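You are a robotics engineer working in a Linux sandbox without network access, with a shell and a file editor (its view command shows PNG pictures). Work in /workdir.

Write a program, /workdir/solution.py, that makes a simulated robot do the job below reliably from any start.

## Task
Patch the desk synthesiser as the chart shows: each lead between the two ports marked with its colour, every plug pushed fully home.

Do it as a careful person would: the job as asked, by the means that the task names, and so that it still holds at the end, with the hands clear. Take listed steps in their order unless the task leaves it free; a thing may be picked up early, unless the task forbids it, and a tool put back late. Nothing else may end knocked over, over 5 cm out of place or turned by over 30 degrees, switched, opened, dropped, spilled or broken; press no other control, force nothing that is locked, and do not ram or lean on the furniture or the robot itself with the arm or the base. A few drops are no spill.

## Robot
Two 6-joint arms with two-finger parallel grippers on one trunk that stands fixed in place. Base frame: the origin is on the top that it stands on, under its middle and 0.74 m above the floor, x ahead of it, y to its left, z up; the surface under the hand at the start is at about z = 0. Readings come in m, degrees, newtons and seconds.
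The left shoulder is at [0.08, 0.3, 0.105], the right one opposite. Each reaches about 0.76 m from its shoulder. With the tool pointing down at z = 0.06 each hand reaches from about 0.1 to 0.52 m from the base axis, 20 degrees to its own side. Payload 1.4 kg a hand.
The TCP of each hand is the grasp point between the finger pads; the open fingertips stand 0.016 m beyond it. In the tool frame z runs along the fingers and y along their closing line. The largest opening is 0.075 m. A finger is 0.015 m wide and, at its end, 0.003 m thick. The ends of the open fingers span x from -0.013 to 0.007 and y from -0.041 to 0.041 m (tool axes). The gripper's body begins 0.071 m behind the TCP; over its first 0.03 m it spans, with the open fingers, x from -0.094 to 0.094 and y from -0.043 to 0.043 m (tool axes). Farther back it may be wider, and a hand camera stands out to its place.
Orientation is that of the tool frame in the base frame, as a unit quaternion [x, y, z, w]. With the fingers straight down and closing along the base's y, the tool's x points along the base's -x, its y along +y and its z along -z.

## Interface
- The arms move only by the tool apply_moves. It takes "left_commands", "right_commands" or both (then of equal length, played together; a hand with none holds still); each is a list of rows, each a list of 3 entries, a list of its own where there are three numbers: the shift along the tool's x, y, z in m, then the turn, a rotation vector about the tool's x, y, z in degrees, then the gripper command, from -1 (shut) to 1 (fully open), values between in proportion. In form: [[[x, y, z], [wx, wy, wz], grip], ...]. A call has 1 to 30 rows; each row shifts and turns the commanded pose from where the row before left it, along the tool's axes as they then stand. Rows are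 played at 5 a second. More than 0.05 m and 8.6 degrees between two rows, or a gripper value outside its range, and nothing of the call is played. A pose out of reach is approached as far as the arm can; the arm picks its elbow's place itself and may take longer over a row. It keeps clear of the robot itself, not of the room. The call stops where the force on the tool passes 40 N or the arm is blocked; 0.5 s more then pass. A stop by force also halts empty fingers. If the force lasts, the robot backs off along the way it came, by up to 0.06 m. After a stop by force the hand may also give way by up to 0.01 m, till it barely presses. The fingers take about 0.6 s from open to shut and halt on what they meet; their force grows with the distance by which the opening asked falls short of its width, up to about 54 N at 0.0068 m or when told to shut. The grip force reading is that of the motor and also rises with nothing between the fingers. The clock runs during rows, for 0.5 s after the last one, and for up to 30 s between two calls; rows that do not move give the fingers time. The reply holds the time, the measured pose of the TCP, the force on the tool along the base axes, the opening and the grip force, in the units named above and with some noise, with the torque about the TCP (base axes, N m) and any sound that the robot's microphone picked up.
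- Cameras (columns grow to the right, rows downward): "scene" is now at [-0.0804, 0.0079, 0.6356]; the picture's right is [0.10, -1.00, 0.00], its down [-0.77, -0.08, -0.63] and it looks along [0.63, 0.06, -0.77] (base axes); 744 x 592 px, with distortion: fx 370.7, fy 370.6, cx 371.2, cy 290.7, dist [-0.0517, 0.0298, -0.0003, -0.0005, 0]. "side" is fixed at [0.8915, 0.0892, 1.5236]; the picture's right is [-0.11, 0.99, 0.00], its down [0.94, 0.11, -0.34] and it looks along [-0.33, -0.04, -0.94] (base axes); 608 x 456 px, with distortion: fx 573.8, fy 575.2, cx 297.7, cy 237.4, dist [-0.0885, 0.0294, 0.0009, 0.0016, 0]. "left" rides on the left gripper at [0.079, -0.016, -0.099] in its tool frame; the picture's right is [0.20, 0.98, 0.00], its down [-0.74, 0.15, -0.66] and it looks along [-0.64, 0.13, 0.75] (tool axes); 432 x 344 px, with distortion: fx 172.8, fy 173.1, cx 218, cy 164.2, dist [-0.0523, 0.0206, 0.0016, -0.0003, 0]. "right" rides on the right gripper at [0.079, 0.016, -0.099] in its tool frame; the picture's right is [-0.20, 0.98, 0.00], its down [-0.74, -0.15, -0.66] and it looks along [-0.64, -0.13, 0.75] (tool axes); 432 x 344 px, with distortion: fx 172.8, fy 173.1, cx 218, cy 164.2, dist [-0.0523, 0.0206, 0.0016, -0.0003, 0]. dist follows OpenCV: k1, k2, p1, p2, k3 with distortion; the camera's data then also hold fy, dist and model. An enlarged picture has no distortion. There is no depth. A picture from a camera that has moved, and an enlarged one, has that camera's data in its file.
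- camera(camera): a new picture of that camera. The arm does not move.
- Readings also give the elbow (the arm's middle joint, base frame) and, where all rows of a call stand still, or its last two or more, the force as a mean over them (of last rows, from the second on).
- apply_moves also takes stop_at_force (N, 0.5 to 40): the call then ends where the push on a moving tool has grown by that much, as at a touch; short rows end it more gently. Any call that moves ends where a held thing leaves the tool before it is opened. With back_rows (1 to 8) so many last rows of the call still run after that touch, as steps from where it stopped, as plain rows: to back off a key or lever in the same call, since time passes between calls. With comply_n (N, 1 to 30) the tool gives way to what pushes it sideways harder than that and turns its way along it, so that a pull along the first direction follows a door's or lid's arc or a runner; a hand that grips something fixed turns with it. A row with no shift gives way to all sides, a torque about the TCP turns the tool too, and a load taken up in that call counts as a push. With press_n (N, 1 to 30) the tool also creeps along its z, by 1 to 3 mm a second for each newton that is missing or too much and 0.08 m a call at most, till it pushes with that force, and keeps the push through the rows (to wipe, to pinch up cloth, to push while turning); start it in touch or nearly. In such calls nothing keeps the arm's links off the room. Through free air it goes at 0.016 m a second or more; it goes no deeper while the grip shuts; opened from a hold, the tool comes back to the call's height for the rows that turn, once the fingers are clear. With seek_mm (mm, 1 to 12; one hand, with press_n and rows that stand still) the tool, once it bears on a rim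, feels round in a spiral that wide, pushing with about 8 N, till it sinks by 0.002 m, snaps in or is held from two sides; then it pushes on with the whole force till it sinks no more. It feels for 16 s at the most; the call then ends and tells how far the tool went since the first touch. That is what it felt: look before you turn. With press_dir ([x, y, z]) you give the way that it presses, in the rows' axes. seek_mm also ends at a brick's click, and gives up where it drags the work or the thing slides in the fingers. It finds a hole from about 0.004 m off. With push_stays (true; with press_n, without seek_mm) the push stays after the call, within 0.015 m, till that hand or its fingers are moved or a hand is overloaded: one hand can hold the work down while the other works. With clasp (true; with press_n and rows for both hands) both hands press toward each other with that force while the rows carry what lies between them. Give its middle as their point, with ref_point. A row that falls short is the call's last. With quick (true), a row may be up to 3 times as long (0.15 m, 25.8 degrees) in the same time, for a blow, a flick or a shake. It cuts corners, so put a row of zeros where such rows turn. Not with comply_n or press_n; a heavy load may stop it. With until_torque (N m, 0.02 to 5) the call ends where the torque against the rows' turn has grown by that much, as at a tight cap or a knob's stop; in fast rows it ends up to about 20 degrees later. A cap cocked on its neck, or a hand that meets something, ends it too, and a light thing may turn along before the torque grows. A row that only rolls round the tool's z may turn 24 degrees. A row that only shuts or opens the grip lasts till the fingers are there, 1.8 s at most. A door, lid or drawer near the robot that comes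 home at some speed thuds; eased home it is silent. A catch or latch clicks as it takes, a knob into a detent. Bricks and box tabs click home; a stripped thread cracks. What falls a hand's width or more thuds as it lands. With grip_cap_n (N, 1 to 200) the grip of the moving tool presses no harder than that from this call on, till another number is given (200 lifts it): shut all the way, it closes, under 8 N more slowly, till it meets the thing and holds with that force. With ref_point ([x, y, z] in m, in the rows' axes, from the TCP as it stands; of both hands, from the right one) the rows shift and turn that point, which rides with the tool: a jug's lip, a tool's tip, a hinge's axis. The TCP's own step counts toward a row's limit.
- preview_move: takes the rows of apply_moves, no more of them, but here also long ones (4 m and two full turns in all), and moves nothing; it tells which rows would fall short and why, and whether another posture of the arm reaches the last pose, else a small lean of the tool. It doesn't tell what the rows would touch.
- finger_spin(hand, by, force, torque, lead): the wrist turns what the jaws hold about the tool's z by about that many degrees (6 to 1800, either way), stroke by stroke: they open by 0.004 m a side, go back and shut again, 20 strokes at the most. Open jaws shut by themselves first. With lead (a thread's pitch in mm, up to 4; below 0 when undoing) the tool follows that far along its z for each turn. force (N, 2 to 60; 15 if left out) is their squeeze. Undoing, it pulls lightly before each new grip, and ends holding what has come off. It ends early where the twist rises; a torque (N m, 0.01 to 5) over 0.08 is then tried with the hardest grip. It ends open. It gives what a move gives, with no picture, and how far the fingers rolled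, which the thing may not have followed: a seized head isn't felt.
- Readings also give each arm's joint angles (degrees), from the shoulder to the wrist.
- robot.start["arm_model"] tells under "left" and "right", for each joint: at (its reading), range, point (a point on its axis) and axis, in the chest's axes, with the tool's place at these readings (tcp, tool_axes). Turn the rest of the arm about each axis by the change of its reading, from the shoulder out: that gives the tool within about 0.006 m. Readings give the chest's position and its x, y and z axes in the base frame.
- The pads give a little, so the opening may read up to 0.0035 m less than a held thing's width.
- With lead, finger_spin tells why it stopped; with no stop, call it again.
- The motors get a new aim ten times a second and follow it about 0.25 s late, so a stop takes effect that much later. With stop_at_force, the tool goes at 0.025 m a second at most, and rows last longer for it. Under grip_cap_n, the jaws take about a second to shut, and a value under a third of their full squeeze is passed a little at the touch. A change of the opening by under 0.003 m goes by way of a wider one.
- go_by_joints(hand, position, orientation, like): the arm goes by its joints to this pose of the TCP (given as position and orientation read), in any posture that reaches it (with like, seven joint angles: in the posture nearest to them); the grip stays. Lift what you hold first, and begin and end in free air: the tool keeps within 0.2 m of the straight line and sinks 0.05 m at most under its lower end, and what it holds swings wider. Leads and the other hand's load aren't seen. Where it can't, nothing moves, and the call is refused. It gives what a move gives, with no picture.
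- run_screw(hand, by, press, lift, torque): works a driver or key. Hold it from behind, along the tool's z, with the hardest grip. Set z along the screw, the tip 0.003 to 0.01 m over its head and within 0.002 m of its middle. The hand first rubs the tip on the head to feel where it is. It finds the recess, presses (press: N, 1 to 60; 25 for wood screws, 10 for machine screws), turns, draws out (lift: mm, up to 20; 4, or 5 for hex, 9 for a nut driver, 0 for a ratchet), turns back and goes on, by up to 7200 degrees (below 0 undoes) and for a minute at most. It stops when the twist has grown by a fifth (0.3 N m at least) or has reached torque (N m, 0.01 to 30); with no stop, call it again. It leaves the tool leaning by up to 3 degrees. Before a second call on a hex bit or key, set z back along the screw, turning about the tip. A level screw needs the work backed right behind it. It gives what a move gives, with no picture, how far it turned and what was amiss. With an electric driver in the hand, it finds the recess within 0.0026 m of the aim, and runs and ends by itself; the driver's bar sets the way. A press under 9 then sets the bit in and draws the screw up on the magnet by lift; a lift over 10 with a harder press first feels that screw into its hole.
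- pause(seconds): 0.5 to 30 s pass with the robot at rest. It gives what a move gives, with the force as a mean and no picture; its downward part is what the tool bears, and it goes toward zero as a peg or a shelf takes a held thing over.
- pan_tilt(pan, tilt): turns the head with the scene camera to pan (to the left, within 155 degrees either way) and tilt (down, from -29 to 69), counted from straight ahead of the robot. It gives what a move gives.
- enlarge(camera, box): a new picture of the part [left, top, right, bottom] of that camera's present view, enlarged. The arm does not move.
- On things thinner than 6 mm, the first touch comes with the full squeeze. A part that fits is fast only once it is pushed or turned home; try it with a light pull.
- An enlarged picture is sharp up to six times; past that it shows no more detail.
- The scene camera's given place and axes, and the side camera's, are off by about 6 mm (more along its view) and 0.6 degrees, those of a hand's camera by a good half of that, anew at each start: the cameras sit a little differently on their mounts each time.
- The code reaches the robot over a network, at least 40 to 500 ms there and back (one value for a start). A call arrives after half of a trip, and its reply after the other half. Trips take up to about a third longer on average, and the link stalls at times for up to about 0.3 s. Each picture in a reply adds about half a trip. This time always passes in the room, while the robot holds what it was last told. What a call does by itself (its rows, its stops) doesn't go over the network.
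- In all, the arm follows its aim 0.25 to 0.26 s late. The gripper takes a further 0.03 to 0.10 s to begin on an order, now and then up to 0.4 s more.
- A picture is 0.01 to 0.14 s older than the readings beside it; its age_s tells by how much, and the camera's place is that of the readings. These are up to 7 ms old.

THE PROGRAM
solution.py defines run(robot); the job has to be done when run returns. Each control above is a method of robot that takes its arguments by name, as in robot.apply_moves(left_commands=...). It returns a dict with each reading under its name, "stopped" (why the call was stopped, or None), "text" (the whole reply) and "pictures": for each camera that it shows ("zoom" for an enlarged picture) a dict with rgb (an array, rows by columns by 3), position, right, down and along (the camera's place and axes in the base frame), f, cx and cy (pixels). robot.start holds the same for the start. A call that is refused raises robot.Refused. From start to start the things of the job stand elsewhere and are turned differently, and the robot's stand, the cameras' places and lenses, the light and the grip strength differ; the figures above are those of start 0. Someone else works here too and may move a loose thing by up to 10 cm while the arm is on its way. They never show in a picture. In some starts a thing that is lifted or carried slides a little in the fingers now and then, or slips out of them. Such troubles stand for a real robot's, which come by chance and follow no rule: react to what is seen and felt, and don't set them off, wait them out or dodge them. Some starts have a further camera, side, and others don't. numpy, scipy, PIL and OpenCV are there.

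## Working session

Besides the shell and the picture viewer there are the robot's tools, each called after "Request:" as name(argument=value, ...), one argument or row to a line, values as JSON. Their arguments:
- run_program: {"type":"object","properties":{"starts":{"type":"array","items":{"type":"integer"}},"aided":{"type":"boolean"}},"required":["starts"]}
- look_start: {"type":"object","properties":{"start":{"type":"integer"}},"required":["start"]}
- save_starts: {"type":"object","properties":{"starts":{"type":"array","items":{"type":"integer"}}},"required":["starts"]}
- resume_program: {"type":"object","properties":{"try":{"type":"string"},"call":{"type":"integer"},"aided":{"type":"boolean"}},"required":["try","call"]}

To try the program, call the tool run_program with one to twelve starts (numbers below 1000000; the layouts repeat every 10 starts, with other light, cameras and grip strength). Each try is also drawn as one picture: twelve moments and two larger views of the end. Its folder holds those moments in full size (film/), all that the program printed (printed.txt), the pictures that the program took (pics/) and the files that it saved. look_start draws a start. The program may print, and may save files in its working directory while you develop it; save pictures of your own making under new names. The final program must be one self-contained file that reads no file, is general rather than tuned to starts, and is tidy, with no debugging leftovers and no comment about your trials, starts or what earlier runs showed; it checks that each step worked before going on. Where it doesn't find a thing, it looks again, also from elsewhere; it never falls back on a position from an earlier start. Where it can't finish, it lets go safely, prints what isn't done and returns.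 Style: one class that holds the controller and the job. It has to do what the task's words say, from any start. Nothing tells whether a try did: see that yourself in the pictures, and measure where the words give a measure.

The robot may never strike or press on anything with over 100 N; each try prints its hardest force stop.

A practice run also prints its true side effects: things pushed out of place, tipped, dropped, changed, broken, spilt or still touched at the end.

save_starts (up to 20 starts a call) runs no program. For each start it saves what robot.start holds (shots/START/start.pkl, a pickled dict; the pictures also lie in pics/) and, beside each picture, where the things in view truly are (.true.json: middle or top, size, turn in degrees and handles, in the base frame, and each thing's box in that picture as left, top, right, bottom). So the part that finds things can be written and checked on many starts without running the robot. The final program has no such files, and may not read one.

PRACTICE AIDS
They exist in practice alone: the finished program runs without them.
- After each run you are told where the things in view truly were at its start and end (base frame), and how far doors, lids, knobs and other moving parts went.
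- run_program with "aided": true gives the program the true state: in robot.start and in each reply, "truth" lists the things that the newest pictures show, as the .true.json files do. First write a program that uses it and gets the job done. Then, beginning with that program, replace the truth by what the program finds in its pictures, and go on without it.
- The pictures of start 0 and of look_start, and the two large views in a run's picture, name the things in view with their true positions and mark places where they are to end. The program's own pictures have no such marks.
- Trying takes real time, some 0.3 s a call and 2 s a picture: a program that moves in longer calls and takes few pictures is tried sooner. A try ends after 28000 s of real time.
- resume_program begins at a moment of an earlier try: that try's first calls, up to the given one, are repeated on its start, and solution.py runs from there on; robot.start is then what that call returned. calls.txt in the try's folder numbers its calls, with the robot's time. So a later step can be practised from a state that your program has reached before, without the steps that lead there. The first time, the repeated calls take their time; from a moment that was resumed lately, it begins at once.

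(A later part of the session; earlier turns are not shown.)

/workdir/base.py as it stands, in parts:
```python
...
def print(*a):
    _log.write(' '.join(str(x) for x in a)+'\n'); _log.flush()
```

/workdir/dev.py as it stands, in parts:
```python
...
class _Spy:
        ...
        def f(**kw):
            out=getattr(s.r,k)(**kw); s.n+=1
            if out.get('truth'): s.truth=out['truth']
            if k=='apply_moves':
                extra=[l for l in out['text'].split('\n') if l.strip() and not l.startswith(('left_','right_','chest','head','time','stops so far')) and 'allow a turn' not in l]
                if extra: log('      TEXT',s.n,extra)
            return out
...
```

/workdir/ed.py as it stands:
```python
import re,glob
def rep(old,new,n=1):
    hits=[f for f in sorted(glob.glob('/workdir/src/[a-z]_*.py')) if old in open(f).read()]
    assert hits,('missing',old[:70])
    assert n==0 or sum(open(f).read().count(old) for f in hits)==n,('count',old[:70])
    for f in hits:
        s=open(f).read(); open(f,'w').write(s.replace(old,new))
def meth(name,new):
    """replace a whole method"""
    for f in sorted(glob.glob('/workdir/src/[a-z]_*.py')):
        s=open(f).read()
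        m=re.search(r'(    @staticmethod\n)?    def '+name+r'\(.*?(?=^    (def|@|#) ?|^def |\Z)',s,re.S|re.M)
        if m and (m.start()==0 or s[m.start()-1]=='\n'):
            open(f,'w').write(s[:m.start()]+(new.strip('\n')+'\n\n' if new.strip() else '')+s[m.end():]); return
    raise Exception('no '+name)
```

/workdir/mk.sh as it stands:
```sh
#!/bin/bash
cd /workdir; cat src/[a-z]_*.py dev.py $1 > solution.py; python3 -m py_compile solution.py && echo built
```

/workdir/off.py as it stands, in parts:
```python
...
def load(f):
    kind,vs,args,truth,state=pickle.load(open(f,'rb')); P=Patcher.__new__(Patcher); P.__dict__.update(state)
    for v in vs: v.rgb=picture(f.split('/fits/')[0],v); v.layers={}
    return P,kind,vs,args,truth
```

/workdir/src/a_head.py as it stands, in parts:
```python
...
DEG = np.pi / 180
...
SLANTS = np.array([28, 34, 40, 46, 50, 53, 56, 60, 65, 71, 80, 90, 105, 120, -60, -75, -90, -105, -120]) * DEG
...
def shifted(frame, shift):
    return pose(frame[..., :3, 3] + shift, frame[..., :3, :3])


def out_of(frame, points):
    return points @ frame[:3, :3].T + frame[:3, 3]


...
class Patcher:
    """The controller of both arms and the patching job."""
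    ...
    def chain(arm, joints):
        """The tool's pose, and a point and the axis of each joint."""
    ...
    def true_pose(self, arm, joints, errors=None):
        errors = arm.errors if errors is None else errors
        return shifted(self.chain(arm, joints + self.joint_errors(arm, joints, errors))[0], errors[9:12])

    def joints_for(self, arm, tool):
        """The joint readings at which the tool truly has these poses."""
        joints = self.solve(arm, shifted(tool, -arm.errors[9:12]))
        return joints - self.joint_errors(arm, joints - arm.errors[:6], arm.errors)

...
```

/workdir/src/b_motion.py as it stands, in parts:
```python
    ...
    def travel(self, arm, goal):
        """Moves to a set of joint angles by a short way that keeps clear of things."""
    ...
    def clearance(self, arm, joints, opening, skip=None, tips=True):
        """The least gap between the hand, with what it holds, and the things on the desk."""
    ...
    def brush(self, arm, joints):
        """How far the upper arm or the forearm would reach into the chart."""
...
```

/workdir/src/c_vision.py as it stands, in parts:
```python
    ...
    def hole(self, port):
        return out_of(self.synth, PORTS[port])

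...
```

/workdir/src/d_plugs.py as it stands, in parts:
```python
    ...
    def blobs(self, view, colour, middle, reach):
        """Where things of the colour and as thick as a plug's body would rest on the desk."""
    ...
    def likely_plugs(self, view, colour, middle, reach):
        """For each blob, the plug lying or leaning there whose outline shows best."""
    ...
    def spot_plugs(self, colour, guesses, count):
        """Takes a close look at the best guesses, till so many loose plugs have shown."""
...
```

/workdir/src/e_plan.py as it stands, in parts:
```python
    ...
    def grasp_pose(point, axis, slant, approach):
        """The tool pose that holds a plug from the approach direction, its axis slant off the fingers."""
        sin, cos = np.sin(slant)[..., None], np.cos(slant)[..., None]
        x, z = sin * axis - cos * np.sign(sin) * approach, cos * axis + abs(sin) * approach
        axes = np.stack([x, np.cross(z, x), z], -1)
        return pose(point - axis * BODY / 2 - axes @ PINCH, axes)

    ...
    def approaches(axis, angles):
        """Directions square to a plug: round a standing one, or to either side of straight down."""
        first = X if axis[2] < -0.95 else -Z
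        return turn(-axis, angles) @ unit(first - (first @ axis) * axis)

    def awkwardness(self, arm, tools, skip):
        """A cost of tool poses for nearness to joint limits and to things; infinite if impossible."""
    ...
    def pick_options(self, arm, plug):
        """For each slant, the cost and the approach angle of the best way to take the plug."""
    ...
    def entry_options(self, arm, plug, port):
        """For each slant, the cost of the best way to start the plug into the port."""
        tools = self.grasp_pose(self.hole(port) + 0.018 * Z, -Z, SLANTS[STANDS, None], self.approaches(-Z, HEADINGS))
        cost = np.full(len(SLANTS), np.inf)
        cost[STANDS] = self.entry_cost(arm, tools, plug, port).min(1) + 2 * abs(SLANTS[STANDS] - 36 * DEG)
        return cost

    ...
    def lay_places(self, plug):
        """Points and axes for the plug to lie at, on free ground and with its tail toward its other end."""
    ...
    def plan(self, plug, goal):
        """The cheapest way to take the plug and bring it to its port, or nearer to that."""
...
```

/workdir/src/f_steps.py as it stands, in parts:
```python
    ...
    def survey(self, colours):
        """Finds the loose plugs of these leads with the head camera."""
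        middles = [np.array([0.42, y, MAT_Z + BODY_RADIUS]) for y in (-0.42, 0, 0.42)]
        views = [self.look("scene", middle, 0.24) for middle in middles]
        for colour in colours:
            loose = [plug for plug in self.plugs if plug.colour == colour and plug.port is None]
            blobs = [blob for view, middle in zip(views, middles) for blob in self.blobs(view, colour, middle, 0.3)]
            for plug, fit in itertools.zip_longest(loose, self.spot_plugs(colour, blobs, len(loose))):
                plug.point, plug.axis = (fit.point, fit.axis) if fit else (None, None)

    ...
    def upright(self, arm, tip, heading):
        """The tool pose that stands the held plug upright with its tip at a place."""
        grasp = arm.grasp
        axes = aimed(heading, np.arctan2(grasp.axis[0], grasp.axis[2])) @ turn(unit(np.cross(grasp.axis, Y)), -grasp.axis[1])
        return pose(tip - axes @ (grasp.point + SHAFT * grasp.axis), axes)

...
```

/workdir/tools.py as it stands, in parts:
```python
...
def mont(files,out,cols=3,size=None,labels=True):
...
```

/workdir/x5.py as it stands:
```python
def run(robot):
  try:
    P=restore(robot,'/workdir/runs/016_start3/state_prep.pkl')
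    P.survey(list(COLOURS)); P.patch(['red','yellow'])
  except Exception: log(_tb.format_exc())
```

```bash
cd /workdir && cat > p1.py <<'EOF'
from ed import *
rep('''            blobs = [blob for view, middle in zip(views, middles) for blob in self.blobs(view, colour, middle, 0.3)]
            for plug, fit in itertools.zip_longest(loose, self.spot_plugs(colour, blobs, len(loose))):''','''            guesses = [guess for view, middle in zip(views, middles) for guess in self.likely_plugs(view, colour, middle, 0.3)]
            for plug, fit in itertools.zip_longest(loose, self.spot_plugs(colour, guesses, len(loose))):''')
open('off.py','a').write('''def state(f):
    P=Patcher.__new__(Patcher); P.__dict__.update(pickle.load(open(f,'rb'))); return P
''')
EOF
python3 p1.py; cat > t8.py <<'EOF'
from off import *
for st in (3,5):
    P=state(f'runs/016_start{st}/state_prep.pkl')
    for p in P.plugs:
        if p.colour=='white' and st==3: p.point=None
    for h,arm in P.arms.items():
        t=np.array([P.entry_options(arm,None,port) for port in range(15)])
        for k in (1,5,8): print(h,round(SLANTS[k]/DEG),t[:,k].round(1))
    for p in P.plugs[::2]:
        if p.point is None: continue
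        for g in P.wanted[p.colour]:
            t0=time.time(); r=P.plan(p,g); print(p.colour,p.point,g,r.arm.hand,r.port,round(r.slant/DEG),round(r.total,1),'%.1fs'%(time.time()-t0))
EOF
python3 t8.py; ./mk.sh x5.py
```

```text
left 34 [1.9 4.6 inf 0.1 0.3 1.5 0.1 0.1 0.4 0.1 0.1 0.2 0.1 0.1 0.2]
left 53 [0.6 0.6 0.8 0.6 0.6 0.6 1.  0.7 0.7 0.6 0.6 0.6 0.6 0.6 0.6]
left 65 [2.5 inf inf 2.3 inf inf 2.2 inf inf 1.  1.  1.  1.  1.  1. ]
right 34 [ 0.1  0.1  0.3  0.1  0.2  0.5  2.7  4.2  6.1 11.9 12.8  inf 15.6  inf  inf]
right 53 [ 0.6  0.6  0.6  0.6  0.6  0.6  1.   0.8  0.8  1.6  3.3  3.6 12.  11.3 11.7]
right 65 [ 1.   1.   1.   1.   1.   1.   2.1  inf  inf  2.4  inf  inf 10.   inf  inf]
red [ 0.4986 -0.191   0.016 ] 5 right 5 53 2.4 0.7s
red [ 0.4986 -0.191   0.016 ] 6 right 6 53 2.9 0.7s
orange [0.3764 0.2246 0.016 ] 2 left 2 53 1.8 0.7s
orange [0.3764 0.2246 0.016 ] 12 left 12 53 1.6 0.7s
yellow [ 0.4267 -0.1911  0.016 ] 8 right 8 53 1.9 0.7s
yellow [ 0.4267 -0.1911  0.016 ] 9 right 9 53 2.6 0.7s
green [ 0.3352 -0.5012  0.007 ] 1 right 1 53 1.6 0.7s
green [ 0.3352 -0.5012  0.007 ] 3 right 3 53 1.6 0.7s
blue [0.5442 0.2255 0.016 ] 10 left 10 60 3.3 0.7s
blue [0.5442 0.2255 0.016 ] 13 left 13 60 3.3 0.7s
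left 34 [inf inf inf 1.3 inf inf 0.1 0.7 inf 0.1 0.1 0.7 0.1 0.1 0.1]
left 53 [0.9 1.3 3.  0.6 0.7 1.1 1.  0.9 0.9 0.6 0.6 0.6 0.6 0.6 0.6]
left 65 [2.9 inf inf 2.5 inf inf 2.3 inf inf 1.  1.  1.  1.  1.  1. ]
right 34 [ 0.1  0.2  0.3  0.1  0.2  0.3  0.1  0.4  1.8  5.2  6.6  9.4 11.9 12.6 17.6]
right 53 [0.6 0.6 0.6 0.6 0.6 0.6 1.  0.7 0.7 0.6 0.8 1.3 6.  6.6 7.7]
right 65 [ 1.   1.   1.   1.   1.   1.   2.2  inf  inf  2.2  inf  inf  3.8 16.9 17.8]
red [ 0.5022 -0.2974  0.016 ] 5 right 5 65 4.0 0.7s
red [ 0.5022 -0.2974  0.016 ] 6 right 6 56 4.9 0.7s
orange [0.3865 0.1202 0.016 ] 2 left 2 53 4.0 0.7s
orange [0.3865 0.1202 0.016 ] 12 left 12 53 1.6 0.7s
yellow [ 0.3819 -0.2956  0.016 ] 8 right 8 53 3.3 0.7s
yellow [ 0.3819 -0.2956  0.016 ] 9 right 9 53 3.2 0.7s
green [ 0.255  -0.5483  0.007 ] 1 right None -75 8.3 0.8s
green [ 0.255  -0.5483  0.007 ] 3 right None -75 8.3 0.8s
blue [0.5552 0.1184 0.016 ] 10 left 10 53 1.6 0.7s
blue [0.5552 0.1184 0.016 ] 13 left 13 53 1.6 0.7s
white [0.4361 0.3953 0.007 ] 7 left None -90 7.9 0.8s
white [0.4361 0.3953 0.007 ] 14 left None -90 7.7 0.8s
built
```

Request:
resume_program(
  try="016_start3",
  call=74,
  aided=true,
)

```text
start 3: the program ran to its end; ended at 371 s after 170 calls; force stops 0; side effects: none; picture: runs/018_start3/film.png
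truly, at the start (base frame, m): green synthesiser lead middle [0.221, -0.539, 0.003]; green patch plug middle [0.299, -0.46, 0.007], turned 100.0 degrees; green patch plug middle [0.325, -0.5, 0.007], turned -32.0 degrees; red synthesiser lead middle [0.518, -0.301, 0.012]; red patch plug middle [0.494, -0.192, 0.016], turned 155.0 degrees; red patch plug middle [0.542, -0.192, 0.016], turned 25.0 degrees; yellow synthesiser lead middle [0.398, -0.301, 0.012]; yellow patch plug middle [0.374, -0.192, 0.016], turned 148.0 degrees; yellow patch plug middle [0.422, -0.192, 0.016], turned 32.0 degrees; blue synthesiser lead middle [0.518, 0.341, 0.012]; blue patch plug middle [0.542, 0.232, 0.016], turned -24.0 degrees; blue patch plug middle [0.494, 0.232, 0.016], turned -149.0 degrees; white synthesiser lead middle [0.095, 0.46, 0.003]; white patch plug middle [0.194, 0.514, 0.007], turned 82.0 degrees; white patch plug middle [0.207, 0.467, 0.007], turned -50.0 degrees; orange synthesiser lead middle [0.398, 0.341, 0.012]
truly, at the end (base frame, m): green synthesiser lead middle [0.221, -0.539, 0.003]; green patch plug middle [0.299, -0.46, 0.007], turned 100.0 degrees; green patch plug middle [0.325, -0.5, 0.007], turned -32.0 degrees; red synthesiser lead middle [0.538, 0.022, 0.061]; red patch plug middle [0.499, -0.038, 0.059], turned 82.0 degrees; red patch plug middle [0.544, -0.066, 0.016], turned 11.0 degrees; yellow synthesiser lead middle [0.555, -0.03, 0.065]; yellow patch plug middle [0.515, -0.172, 0.016], turned 148.0 degrees; yellow patch plug middle [0.499, 0.02, 0.059], turned 83.0 degrees; blue synthesiser lead middle [0.518, 0.341, 0.012]; blue patch plug middle [0.542, 0.232, 0.016], turned -25.0 degrees; blue patch plug middle [0.494, 0.232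, 0.016], turned -151.0 degrees; white synthesiser lead middle [0.095, 0.46, 0.003]; white patch plug middle [0.194, 0.514, 0.007], turned 82.0 degrees; white patch plug middle [0.207, 0.467, 0.007], turned -50.0 degrees; orange synthesiser lead middle [0.398, 0.341, 0.012]
```

```bash
cd /workdir && cat $(ls -d runs/* | tail -1)/log.txt | grep -v -E "steer| reg |SAVED" | cut -c1-190 | tail -n +11 | head -70
```

```text
      ray 13 blue c [0.5442 0.2295 0.016 ] ax [ 0. -1.  0.] tilt 90 dr [-0.  0. -0.] sc 0.66 0.58 [([0.542, 0.232, 0.016], 90)]
      ray 14 white c [ 0.2731 -0.2403  0.007 ] ax [ 0.04 -1.   -0.  ] tilt 90 dr [ 0. -0.  0.] sc 0.34 0.57 [([0.207, 0.467, 0.007], 90)]
      ray 15 white c [ 0.2819 -0.2674  0.007 ] ax [0.16 0.99 0.  ] tilt 90 dr [ 0. -0. -0.] sc 0.23 0.61 [([0.207, 0.467, 0.007], 90)]
      ray 16 white c [0.2487 0.2025 0.007 ] ax [ 0.05 -1.    0.  ] tilt 90 dr [0. 0. 0.] sc 0.32 0.65 [([0.207, 0.467, 0.007], 90)]
      ray 17 white c [0.247  0.2323 0.007 ] ax [-0.07  1.   -0.  ] tilt 90 dr [ 0. -0. -0.] sc 0.35 0.58 [([0.207, 0.467, 0.007], 90)]
      ray 18 white c [ 0.278  -0.2492  0.007 ] ax [ 0.06 -1.    0.  ] tilt 90 dr [0. 0. 0.] sc 0.30 0.56 [([0.207, 0.467, 0.007], 90)]
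      ray 19 white c [0.249  0.2683 0.007 ] ax [ 0.04 -1.    0.  ] tilt 90 dr [0. 0. 0.] sc 0.25 0.52 [([0.207, 0.467, 0.007], 90)]
[#19 t159 r40] advance red
[#19 t159 r40] survey ['red']
      ray 23 red c [ 0.4987 -0.1949  0.016 ] ax [-0.01  1.    0.  ] tilt 90 dr [ 0. -0.  0.] sc 0.68 0.59 [([0.494, -0.192, 0.016], 90)]
      ray 24 red c [ 0.5467 -0.1945  0.016 ] ax [-0.01  1.    0.  ] tilt 90 dr [-0.  0. -0.] sc 0.65 0.63 [([0.542, -0.192, 0.016], 90)]
    plan red@[ 0.5466 -0.1905  0.016 ] ax [-0.01  1.    0.  ] port None goal 5 -> right 5 slant 53 angle 8 cost 3.5  
    plan red@[ 0.5466 -0.1905  0.016 ] ax [-0.01  1.    0.  ] port None goal 6 -> right 6 slant 53 angle 8 cost 3.9  
    plan red@[ 0.4986 -0.1909  0.016 ] ax [-0.01  1.    0.  ] port None goal 5 -> right 5 slant 53 angle 4 cost 2.4  
    plan red@[ 0.4986 -0.1909  0.016 ] ax [-0.01  1.    0.  ] port None goal 6 -> right 6 slant 53 angle 4 cost 2.9  
[#24 t159 r52] take red@[ 0.4986 -0.1909  0.016 ] ax [-0.01  1.    0.  ] port None 5
    plan red@[ 0.4986 -0.1909  0.016 ] ax [-0.01  1.    0.  ] port None goal 5 -> right 5 slant 53 angle 4 cost 2.4  
      refit [27, 28] c [ 0.4987 -0.1948  0.016 ] ax [-0.  1. -0.] tilt 90 dr [ 0.  -0.1 -1.2] sc 0.74 0.61 [([0.494, -0.192, 0.016], 90)]
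    plan red@[ 0.4987 -0.1908  0.016 ] ax [-0.  1. -0.] port None goal 5 -> right 5 slant 53 angle 4 cost 2.4  
      fingers 34 (0,) 0.0124 52.0
      fit [36] c [ 0.498  -0.1952  0.0568] ax [0.01 0.99 0.12] tilt 97 dr [0.3 0.  0. ] sc 0.73 0.68 [([0.494, -0.192, 0.056], 90)]
      held [-3.1  0.9 10.9] slant 58.9 skew 0.8  q [-6. 41. 63. 79. 38. 83.]
[#36 t213 r86] enter right 5
      fit [41, 42] c [ 0.5068 -0.0436  0.1116] ax [ 0.01  0.1  -0.99] tilt 6 dr [0.  0.1 0.3] sc 0.60 0.65 [([0.502, -0.041, 0.112], 6)]
      held [-3.6  0.5 10.7] slant 52.4 skew 0.9 ('miss', array([ 4.1,  0.4, 22.8])) q [ 17.  32.  63.  53.  52. -51.]
      fit [45, 46] c [ 0.5033 -0.0394  0.0975] ax [ 0.01 -0.   -1.  ] tilt 0 dr [0.  0.2 0.4] sc 0.57 0.78 [([0.499, -0.037, 0.098], 1)]
      held [-3.6  0.7 10.6] slant 52.1 skew 0.6 ('miss', array([0.3, 1. , 8.5])) q [ 19.  34.  58.  60.  46. -53.]
      fit [56, 57] c [ 0.5034 -0.04    0.0826] ax [ 0.01 -0.02 -1.  ] tilt 1 dr [-0.3  0.1  0. ] sc 0.50 0.70 [([0.499, -0.038, 0.083], 1)]
      held [-3.8  0.9 11.1] slant 53.0 skew -0.1 ('miss', array([ 0.6, -0.2, -6.3])) q [ 19.  35.  61.  57.  46. -54.]
[#57 t237 r150] seat right [ 0.5025 -0.0408  0.0548] 85
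[#57 t237 r150] push right [ 0.5025 -0.0408  0.0548] 85 2
        bear 58 2.0 tip [501.9 -40.6 -10.4] F [-0.7, 0.8, 2.0]
        bear 59 3.5 tip [502.2 -40.9 -12.8] F [0.4, 1.0, 3.0]
        bear 60 5.0 tip [502.3 -41.6 -18.9] F [1.0, 0.6, 4.9]
        bear 61 6.5 tip [502.2 -41.9 -21.4] F [3.9, 0.8, 8.2]
        bear 62 8.0 tip [503.3 -44.2 -22.3] F [2.3, 1.2, 8.9]
        bear 63 9.5 tip [501.4 -41.  -24.2] F [-0.5, 0.1, 8.9]
      TEXT 64 ['heard: snap']
        bear 64 11.0 tip [501.7 -43.2 -32.9] F [0.8, 0.5, 7.9]
        bear 65 0 tip [502.4 -40.4 -30.4] F [-1.4, -1.8, 1.0]
[#65 t250 r175] let_go right
      fingers 66 (0.024,) 0.0237 0.1
    gauge 71 red 5 True h 0.0 sc 0.71 [([0.499, -0.038, 0.059], 1)]
[#71 t264 r192] advance red
[#71 t264 r192] survey ['red']
[#74 t264 r195] SETBACK a red plug was not found
[#74 t264 r195] advance red
[#74 t264 r195] survey ['red']
[#77 t264 r199] SETBACK a red plug was not found
[#77 t264 r199] advance red
[#77 t264 r199] survey ['red']
[#80 t264 r203] SETBACK a red plug was not found
[#80 t264 r203] advance red
[#80 t264 r203] survey ['red']
[#83 t264 r207] SETBACK a red plug was not found
[#83 t264 r207] advance red
[#83 t264 r207] survey ['red']
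[#86 t264 r211] SETBACK a red plug was not found
[#86 t264 r211] advance red
[#86 t264 r211] survey ['red']
[#89 t264 r215] SETBACK a red plug was not found
[#89 t264 r215] advance yellow
[#89 t264 r215] survey ['yellow']
      ray 93 yellow c [ 0.3784 -0.1953  0.016 ] ax [-0.02  1.    0.  ] tilt 90 dr [ 0.  0. -0.] sc 0.76 0.58 [([0.374, -0.192, 0.016], 90)]
      ray 94 yellow c [ 0.4267 -0.1951  0.016 ] ax [-0.01  1.    0.  ] tilt 90 dr [ 0. -0.  0.] sc 0.76 0.57 [([0.422, -0.192, 0.016], 90)]
    plan yellow@[ 0.3784 -0.1913  0.016 ] ax [-0.02  1.    0.  ] port None goal 8 -> right 8 slant 53 angle 0 cost 1.8  
    plan yellow@[ 0.3784 -0.1913  0.016 ] ax [-0.02  1.    0.  ] port None goal 9 -> right 9 slant 53 angle 0 cost 2.6  
    plan yellow@[ 0.4266 -0.1911  0.016 ] ax [-0.01  1.    0.  ] port None goal 8 -> right 8 slant 53 angle 0 cost 1.9  
    plan yellow@[ 0.4266 -0.1911  0.016 ] ax [-0.01  1.    0.  ] port None goal 9 -> right 9 slant 53 angle 0 cost 2.6  
[#94 t264 r225] take yellow@[ 0.4266 -0.1911  0.016 ] ax [-0.01  1.    0.  ] port None 8
```

```bash
cd /workdir && cat > pv.py <<'EOF'
"""pv.py run cols size kind idx... : montage of the program's zoom pictures; kind mid = wide middle scene views"""
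import sys,glob,json,tools
run,cols,size,kind=sys.argv[1:5]
fs=[(f[:-5]+'.png',json.load(open(f))) for f in sorted(glob.glob(f'runs/{run}/pics/*zoom.json'),key=lambda f:int(f.split('/')[-1].split('_')[0]))]
if kind=='mid': fs=[f for f,j in fs if j['position'][0]<0 and j['f']<1300 and abs(j['cx']-372)<150]
elif kind=='hand': fs=[f for f,j in fs if j['position'][0]>0]
else: fs=[f for f,j in fs]
print(len(fs),[f.split('/')[-1][:4] for f in fs] if len(fs)<40 else '')
if sys.argv[5:]: fs=[fs[int(i)] for i in sys.argv[5:]]
tools.mont(fs,'tmp/o.png',int(cols),tuple(map(int,size.split('x'))))
EOF
python3 pv.py 018_start3 2 744x592 mid 3 -1
```

```text
15 ['098_', '118_', '176_', '179_', '182_', '185_', '188_', '191_', '194_', '256_', '260_', '264_', '268_', '272_', '276_']
```

View /workdir/tmp/o.png

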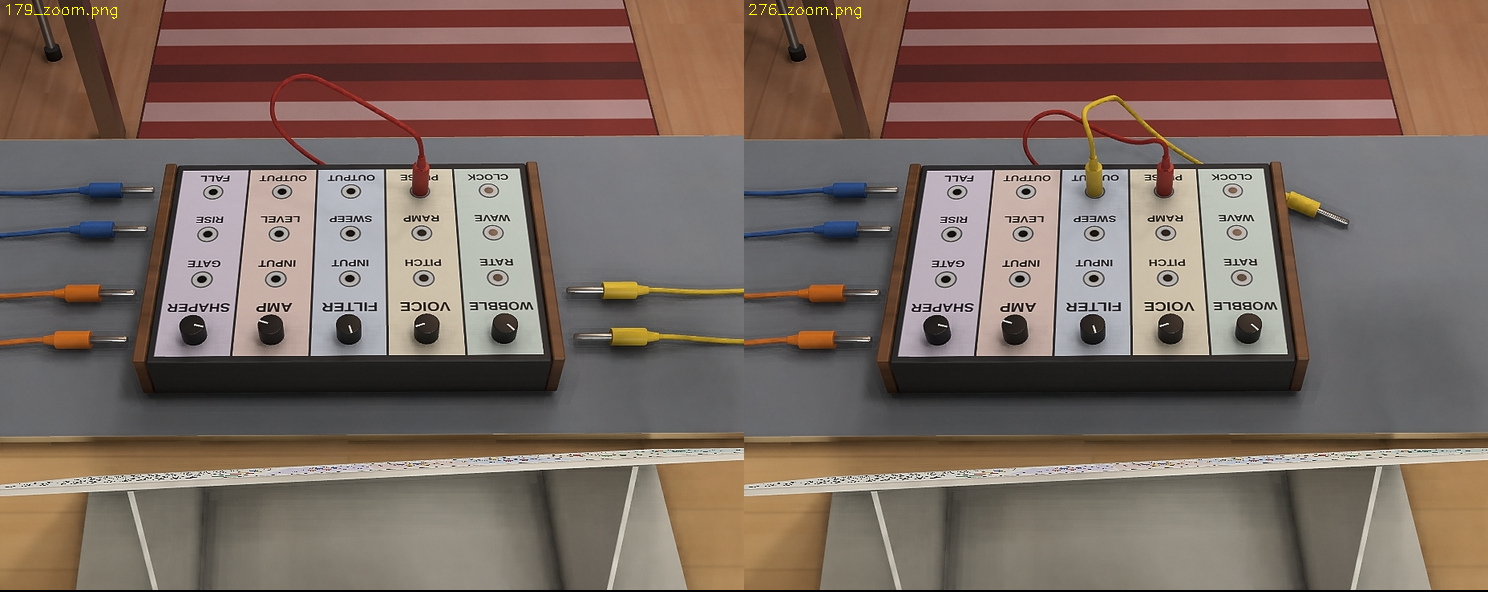

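```bash
cd /workdir && grep -A22 "take yellow" runs/018_start3/log.txt | grep -v -E "steer| reg "| cut -c1-170; python3 - <<'EOF'
import cv2,glob,tools
fs=sorted(glob.glob('/workdir/runs/018_start3/film/*.png'))
ims=[]
for f in fs:
    i=cv2.imread(f)[30:260,170:560].copy(); cv2.putText(i,f.split('/')[-1],(3,14),0,.5,(0,255,255)); ims.append(i)
tools.mont(ims,'tmp/o.png',4)
EOF
ls runs/018_start3/pics | sed 's/.*_//' | sort | uniq -c
```

```text
[#94 t264 r225] take yellow@[ 0.4266 -0.1911  0.016 ] ax [-0.01  1.    0.  ] port None 8
    plan yellow@[ 0.4266 -0.1911  0.016 ] ax [-0.01  1.    0.  ] port None goal 8 -> right 8 slant 53 angle 0 cost 1.9  
      refit [97, 98] c [ 0.4268 -0.1952  0.016 ] ax [-0.01  1.    0.  ] tilt 90 dr [ 0.1 -0.3 -0.7] sc 0.77 0.62 [([0.422, -0.192, 0.016], 90)]
    plan yellow@[ 0.4268 -0.1912  0.016 ] ax [-0.01  1.    0.  ] port None goal 8 -> right 8 slant 53 angle 0 cost 1.8  
      fingers 102 (0,) 0.0128 52.0
      fit [104] c [ 0.4247 -0.1941  0.0564] ax [0.   1.   0.01] tilt 91 dr [ 0.3  0.  -0. ] sc 0.71 0.62 [([0.421, -0.192, 0.058], 91)]
      held [-1.8  0.9 12.2] slant 53.1 skew 0.2  q [-7. 28. 84. 75. 37. 82.]
[#104 t294 r255] enter right 8
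      fit [109, 110] c [0.5049 0.0137 0.1062] ax [-0.03  0.   -1.  ] tilt 1 dr [-0.1  0.1  0.1] sc 0.67 0.68 [([0.501, 0.016, 0.106], 1)]
      held [-1.6  0.6 11.7] slant 52.7 skew 0.8 ('miss', array([ 1.2, -3.7, 17.2])) q [ 25.  39.  48.  60.  44. -45.]
      fit [113, 114] c [0.5015 0.0181 0.0931] ax [-0.   -0.02 -1.  ] tilt 1 dr [-0.3  0.  -0. ] sc 0.60 0.72 [([0.497, 0.021, 0.094], 1)]
      held [-1.4  0.7 12. ] slant 53.2 skew 0.5 ('miss', array([-1.5, -0.2,  4.1])) q [ 26.  39.  52.  56.  43. -46.]
--
[#150 t354 r489] take yellow@[ 0.5186 -0.1775  0.016 ] ax [-0.52 -0.85  0.  ] port None 9
    plan yellow@[ 0.5186 -0.1775  0.016 ] ax [-0.52 -0.85  0.  ] port None goal 9 -> left 0 slant 28 angle -20 cost inf  
[#150 t354 r489] SETBACK a yellow plug lies where no hand can take it
[#150 t354 r489] SAVED 150
[#150 t354 r489] advance yellow
[#150 t354 r489] survey ['yellow']
      ray 154 yellow c [ 0.5202 -0.1737  0.016 ] ax [-0.57 -0.82  0.  ] tilt 90 dr [-0. -0.  0.] sc 0.73 0.60 [([0.515, -0.172, 0.016], 83)]
    plan yellow@[ 0.518 -0.177  0.016] ax [-0.57 -0.82  0.  ] port None goal 9 -> left 0 slant 28 angle -20 cost inf  
[#154 t354 r498] take yellow@[ 0.518 -0.177  0.016] ax [-0.57 -0.82  0.  ] port None 9
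    plan yellow@[ 0.518 -0.177  0.016] ax [-0.57 -0.82  0.  ] port None goal 9 -> left 0 slant 28 angle -20 cost inf  
[#154 t354 r498] SETBACK a yellow plug lies where no hand can take it
[#154 t354 r498] SAVED 154
[#154 t354 r498] advance yellow
[#154 t354 r498] survey ['yellow']
      ray 158 yellow c [ 0.5207 -0.1742  0.016 ] ax [-0.52 -0.85  0.  ] tilt 90 dr [-0.  0.  0.] sc 0.76 0.66 [([0.515, -0.172, 0.016], 83)]
    plan yellow@[ 0.5186 -0.1776  0.016 ] ax [-0.52 -0.85  0.  ] port None goal 9 -> left 0 slant 28 angle -20 cost inf  
[#158 t354 r507] take yellow@[ 0.5186 -0.1776  0.016 ] ax [-0.52 -0.85  0.  ] port None 9
    plan yellow@[ 0.5186 -0.1776  0.016 ] ax [-0.52 -0.85  0.  ] port None goal 9 -> left 0 slant 28 angle -20 cost inf  
[#158 t354 r507] SETBACK a yellow plug lies where no hand can take it
[#158 t354 r507] SAVED 158
[#158 t354 r507] advance yellow
[#158 t354 r507] survey ['yellow']
      ray 162 yellow c [ 0.5207 -0.1741  0.016 ] ax [-0.52 -0.85  0.  ] tilt 90 dr [ 0. -0.  0.] sc 0.77 0.65 [([0.515, -0.172, 0.016], 83)]
    plan yellow@[ 0.5186 -0.1775  0.016 ] ax [-0.52 -0.85  0.  ] port None goal 9 -> left 0 slant 28 angle -20 cost inf  
[#162 t354 r516] take yellow@[ 0.5186 -0.1775  0.016 ] ax [-0.52 -0.85  0.  ] port None 9
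    plan yellow@[ 0.5186 -0.1775  0.016 ] ax [-0.52 -0.85  0.  ] port None goal 9 -> left 0 slant 28 angle -20 cost inf  
[#162 t354 r517] SETBACK a yellow plug lies where no hand can take it
[#162 t354 r517] SAVED 162
[#162 t354 r517] advance yellow
[#162 t354 r517] survey ['yellow']
      ray 166 yellow c [ 0.5207 -0.1741  0.016 ] ax [-0.52 -0.85  0.  ] tilt 90 dr [0. 0. 0.] sc 0.76 0.65 [([0.515, -0.172, 0.016], 83)]
    plan yellow@[ 0.5186 -0.1775  0.016 ] ax [-0.52 -0.85  0.  ] port None goal 9 -> left 0 slant 28 angle -20 cost inf  
[#166 t354 r525] take yellow@[ 0.5186 -0.1775  0.016 ] ax [-0.52 -0.85  0.  ] port None 9
    plan yellow@[ 0.5186 -0.1775  0.016 ] ax [-0.52 -0.85  0.  ] port None goal 9 -> left 0 slant 28 angle -20 cost inf  
[#166 t354 r526] SETBACK a yellow plug lies where no hand can take it
[#166 t354 r526] SAVED 166
[#166 t354 r526] advance yellow
[#166 t354 r526] survey ['yellow']
      ray 170 yellow c [ 0.5202 -0.1737  0.016 ] ax [-0.57 -0.82  0.  ] tilt 90 dr [-0.  0. -0.] sc 0.73 0.60 [([0.515, -0.172, 0.016], 83)]
    plan yellow@[ 0.518 -0.177  0.016] ax [-0.57 -0.82  0.  ] port None goal 9 -> left 0 slant 28 angle -20 cost inf  
[#170 t354 r535] take yellow@[ 0.518 -0.177  0.016] ax [-0.57 -0.82  0.  ] port None 9
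    plan yellow@[ 0.518 -0.177  0.016] ax [-0.57 -0.82  0.  ] port None goal 9 -> left 0 slant 28 angle -20 cost inf  
[#170 t354 r536] SETBACK a yellow plug lies where no hand can take it
     94 zoom.json
     94 zoom.png
```

View /workdir/tmp/o.png

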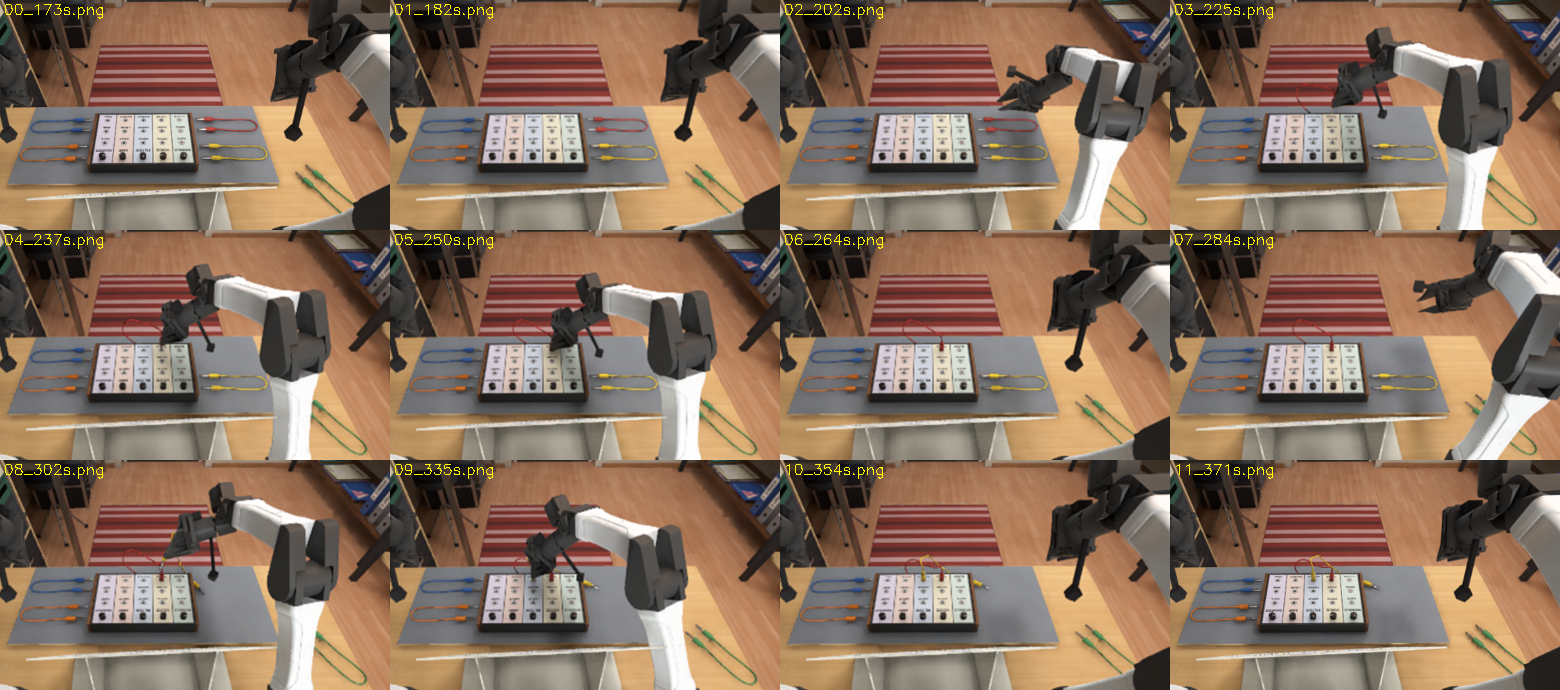

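```bash
cd /workdir && cat >> off.py <<'EOF'
def put(P,arm,q,opening=None):
    T=P.chain(arm,q)[0]; arm.command=T; P.reading=dict(P.reading)
    P.reading[arm.hand+'_position']=T[:3,3]; P.reading[arm.hand+'_orientation']=Rotation.from_matrix(T[:3,:3]).as_quat()
    if opening is not None: P.reading[arm.hand+'_gripper_width']=opening
EOF
cat > t9.py <<'EOF'
from off import *
P=state('runs/018_start3/state_19.pkl'); Q=load(glob.glob('runs/018_start3/fits/0036*')[0])[0]; P.__dict__.update(Q.__dict__)
arm=P.arms['right']; put(P,arm,np.array([-6,41,63,79,38,83])*DEG,0.0124)
def play(arm,path,*a):
    for q in path:
        T=P.true_pose(arm,q); print((q/DEG).round(),out_of(T,arm.grasp.point).round(3),(T[:3,:3]@arm.grasp.axis).round(2),P.clearance(arm,q[None],0.012,arm.held).round(3))
P.play=play
P.travel(arm,P.joints_for(arm,P.upright(arm,P.hole(5)+0.05*Z,85*DEG)))
EOF
python3 t9.py; sed -n '108,116p' runs/018_start3/calls.txt
```

```text
[-1. 40. 56. 70. 39. 89.] [ 0.548 -0.154  0.098] [-0.01  1.    0.04] [0.036]
[ 4. 40. 51. 63. 42. 91.] [ 0.572 -0.108  0.144] [-0.09  0.99  0.08] [0.078]
[ 8. 41. 47. 58. 46. 86.] [ 0.57  -0.065  0.17 ] [-0.27  0.96  0.09] [0.099]
[11. 43. 46. 56. 49. 72.] [ 0.551 -0.034  0.17 ] [-0.48  0.88  0.  ] [0.097]
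[13. 43. 46. 55. 50. 54.] [ 0.531 -0.02   0.151] [-0.63  0.75 -0.19] [0.086]
[15. 42. 48. 55. 47. 34.] [ 0.521 -0.022  0.129] [-0.66  0.59 -0.45] [0.058]
[16. 39. 51. 55. 40. 16.] [ 0.523 -0.038  0.117] [-0.56  0.41 -0.71] [0.038]
[16. 34. 53. 55. 33. -1.] [ 0.532 -0.061  0.12 ] [-0.39  0.21 -0.9 ] [0.037]
[ 17.  31.  54.  57.  28. -14.] [ 0.538 -0.08   0.132] [-0.22  0.04 -0.97] [0.047]
[ 17.  30.  53.  60.  28. -27.] [ 0.535 -0.083  0.141] [-0.1  -0.07 -0.99] [0.055]
[ 18.  32.  51.  64.  36. -40.] [ 0.523 -0.068  0.139] [-0.03 -0.08 -1.  ] [0.053]
[ 19.  35.  47.  70.  47. -53.] [ 0.503 -0.041  0.135] [-0. -0. -1.] [0.049]
108 210.8 s apply_moves
109 212.9 s apply_moves
110 213.1 s enlarge
111 220.4 s apply_moves
112 223.3 s apply_moves
113 223.4 s enlarge
114 224.9 s apply_moves
115 225.0 s enlarge
116 225.2 s enlarge
```

```bash
cd /workdir && cat > t9.py <<'EOF'
from off import *
def why(P,arm,p,sl=(50,53,60,71,90,105,-90,-105,-120)):
    for s in sl:
        T=P.grasp_pose(p.point,p.axis,np.array([s*DEG]),P.approaches(p.axis,0.0)); q=P.joints_for(arm,T)
        print('  ',s,(q[0]/DEG).round(),(P.joints_for(arm,shifted(T,.045*Z))[0,3]/DEG).round(),P.clearance(arm,q,0.026,p,tips=False).round(3),P.brush(arm,q),P.awkwardness(arm,T,p).round(1))
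if __name__=='__main__':
    P=state('runs/016_start5/state_prep.pkl')
    why(P,P.arms['left'],P.plugs[10]); why(P,P.arms['right'],P.plugs[6],(53,60,71))
    P=state('runs/018_start3/state_154.pkl'); p=[p for p in P.plugs if p.colour=='yellow' and p.port is None][0]
    why(P,P.arms['right'],p); print(P.pick_options(P.arms['right'],p)[0],len(P.lay_places(p)[0]))
    am=pickle.load(open('shots/0/start.pkl','rb'))['arm_model']['left']; print(am['range'])
EOF
python3 t9.py
```

```text
   50 [  32.   -3.  142.    1.  -22. -150.] 16.0 [0.007] [0.] [inf]
   53 [  31.   -3.  140.    6.  -20. -150.] 21.0 [0.008] [0.] [inf]
   60 [  29.   -3.  134.   19.  -16. -150.] 32.0 [0.008] [0.] [inf]
   71 [  25.    0.  123.   35.  -10. -151.] 47.0 [0.008] [0.] [inf]
   90 [  20.   12.  103.   60.   -1. -155.] 71.0 [0.01] [0.] [inf]
   105 [  17.   24.   86.   79.    4. -158.] 89.0 [0.008] [0.] [inf]
   -90 [15. 28. 80. 67. -1. 20.] 76.0 [0.01] [0.] [0.6]
   -105 [13. 42. 61. 86.  3. 18.] 95.0 [0.009] [0.] [inf]
   -120 [ 12.  60.  38. 107.   7.  15.] 116.0 [0.008] [0.] [inf]
   53 [-68. -13. 148.  17.  22. 145.] 34.0 [0.008] [0.] [inf]
   60 [-65. -13. 142.  28.  17. 146.] 43.0 [0.008] [0.] [inf]
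   71 [-61.  -9. 132.  43.  10. 148.] 56.0 [0.008] [0.] [inf]
   50 [ 25.  83.  -0. 134. -19. -24.] 138.0 [-0.047] [0.0109] [inf]
   53 [ 25.  82.  -0. 132. -18. -25.] 136.0 [-0.048] [0.0093] [inf]
   60 [ 24.  80.  -0. 128. -15. -27.] 132.0 [-0.036] [0.0054] [inf]
   71 [ 23.  77.  -0. 121. -10. -31.] 125.0 [-0.014] [0.0008] [inf]
   90 [ 19.  72.  -0. 109.   0. -36.] 114.0 [-0.007] [0.] [inf]
   105 [ 16.  48.  45.  77.   9. -38.] 87.0 [-0.008] [0.] [inf]
   -90 [ 13.  44.  53.  84.   0. 138.] 94.0 [0.002] [0.] [inf]
   -105 [  9.  34.  73.  63.  11. 135.] 72.0 [0.005] [0.] [inf]
   -120 [  5.  29.  89.  43.  23. 134.] 52.0 [0.005] [0.] [inf]
[inf inf inf inf inf inf inf inf inf inf inf inf inf inf inf inf inf inf inf] 38
[[-148.0, 173.0], [-88.0, 118.0], [0.0, 0.0], [2.0, 175.0], [-88.0, 88.0], [2.0, 178.0], [-118.0, 118.0]]
```

```bash
cd /workdir && grep -A48 "enter right 8" runs/018_start3/log.txt | grep -v -E " fit | reg " | cut -c1-150 | head -42
```

```text
[#104 t294 r255] enter right 8
      held [-1.6  0.6 11.7] slant 52.7 skew 0.8 ('miss', array([ 1.2, -3.7, 17.2])) q [ 25.  39.  48.  60.  44. -45.]
        steer 111 [-2.2  4.3 -8.1] moved [ -2.2   5.4 -17.1] lag [ 0.3 -1.2 -0.1  0.1 -0.3 -0.2] F [5.5, 2.3, -0.5]
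        steer 112 [ 0.  -1.1  8.9] moved [-1.3 -1.3  4.6] lag [ 0.3 -1.3 -0.7  0.2 -0.2  0. ] F [0.5, -0.2, -2.3]
      held [-1.4  0.7 12. ] slant 53.2 skew 0.5 ('miss', array([-1.5, -0.2,  4.1])) q [ 26.  39.  52.  56.  43. -46.]
        steer 115 [ 1.5 -0.5  0.8] moved [1.  0.8 1.7] lag [-0.  -1.4 -0.  -0.4  0.3  0.4] F [2.3, 1.5, -0.9]
        steer 116 [ 0.4 -1.3 -0.9] moved [0.2 0.5 1.1] lag [-0.3 -1.4  0.5 -0.8  0.6  0.5] F [3.9, 0.8, -1.0]
        steer 117 [ 0.2 -1.8 -3.1] moved [ 0.5 -1.4 -0.8] lag [-0.3 -1.   0.  -0.   0.6 -0.1] F [9.1, 3.7, 0.2]
        steer 118 [-0.2 -0.3 -7.3] moved [-0.7 -0.4 -2.6] lag [-0.3 -0.6  0.4 -0.5  0.6 -0.2] F [1.3, 0.4, 0.0]
        steer 119 [ 0.5  0.  -8.7] moved [ 1.1  0.4 -4.6] lag [-0.3 -0.1  0.2  0.   0.6 -0.3] F [0.0, 1.0, 1.2]
        steer 120 [-0.6 -0.4 -7.1] moved [-0.4 -0.  -2.1] lag [-0.3  0.5  0.   0.2  0.5 -0. ] F [0.4, 0.6, 1.5]
        steer 121 [-0.2 -0.3 -5. ] moved [-1.1 -0.1 -3.9] lag [-0.4  0.7 -0.1  0.2  0.3  0.2] F [-5.0, -2.0, -0.5]
      held [-1.9  0.6 12.5] slant 54.3 skew 0.4 ('miss', array([ 0.2, -0.4, -5.6])) q [ 25.  38.  55.  52.  44. -46.]
[#123 t316 r340] seat right [0.5013 0.0182 0.0547] 85
[#123 t316 r340] push right [0.5013 0.0182 0.0547] 85 2
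        bear 124 2.0 tip [501.5  17.8 -11.1] F [4.4, 1.8, 4.0]
        bear 125 0 tip [501.2  18.9 -10.3] F [3.0, 1.0, 1.2]
      fingers 126 (0.021,) 0.0207 0.1
        steer 128 [ 0.3  3.7 -4.3] moved [ 1.3  3.5 -1.8] lag [ 0.5  0.5 -0.1 -0.4 -0.3 -0.2] F [4.2, 0.7, 2.3]
        steer 129 [-1.   0.2 -2.5] moved [ 0.6  1.2 -2.8] lag [ 0.5  0.3  0.1  0.  -0.4  0.1] F [2.5, 0.7, 1.4]
        steer 130 [-1.6 -1.   0.3] moved [-0.4 -0.2 -0.6] lag [ 0.5  0.1  0.   0.4 -0.4  0.1] F [3.2, 0.8, 0.8]
      fingers 131 (0,) 0.0129 51.3
[#131 t326 r378] push right [0.5011 0.0193 0.0547] 85 2
        bear 132 2.0 tip [501.6  18.4 -11.9] F [0.2, -0.4, 2.6]
        bear 133 3.5 tip [501.   18.5 -13.8] F [-1.3, 0.1, 2.7]
        bear 134 5.0 tip [499.7  19.6 -18.9] F [3.4, 0.5, 8.0]
        bear 135 6.5 tip [499.8  19.5 -20.9] F [-6.0, -2.0, 5.2]
        bear 136 8.0 tip [500.4  18.4 -21.4] F [1.6, 0.9, 9.7]
        bear 137 9.5 tip [500.2  18.  -22.8] F [-2.6, -0.2, 8.3]
        bear 138 11.0 tip [500.6  17.  -25.5] F [0.5, 0.6, 10.8]
        bear 139 12.5 tip [500.8  15.5 -30.6] F [0.1, -0.8, 11.4]
      TEXT 140 ['heard: snap']
        bear 140 14.0 tip [498.7  16.5 -34.2] F [0.2, -0.5, 13.2]
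        bear 141 0 tip [500.6  19.4 -30.2] F [-5.7, -2.3, 0.1]
[#141 t342 r455] let_go right
      fingers 142 (0.024,) 0.0235 0.1
    gauge 146 yellow 8 True h 0.0 sc 0.61 [([0.499, 0.02, 0.059], 1)]
[#146 t354 r482] SAVED 146
[#146 t354 r482] advance yellow
[#146 t354 r482] survey ['yellow']
      ray 150 yellow c [ 0.5207 -0.1741  0.016 ] ax [-0.52 -0.85  0.  ] tilt 90 dr [-0. -0. -0.] sc 0.76 0.66 [([0.515, -0.172, 0.016], 83)]
    plan yellow@[ 0.5186 -0.1775  0.016 ] ax [-0.52 -0.85  0.  ] port None goal 9 -> left 0 slant 28 angle -20 cost inf  
```

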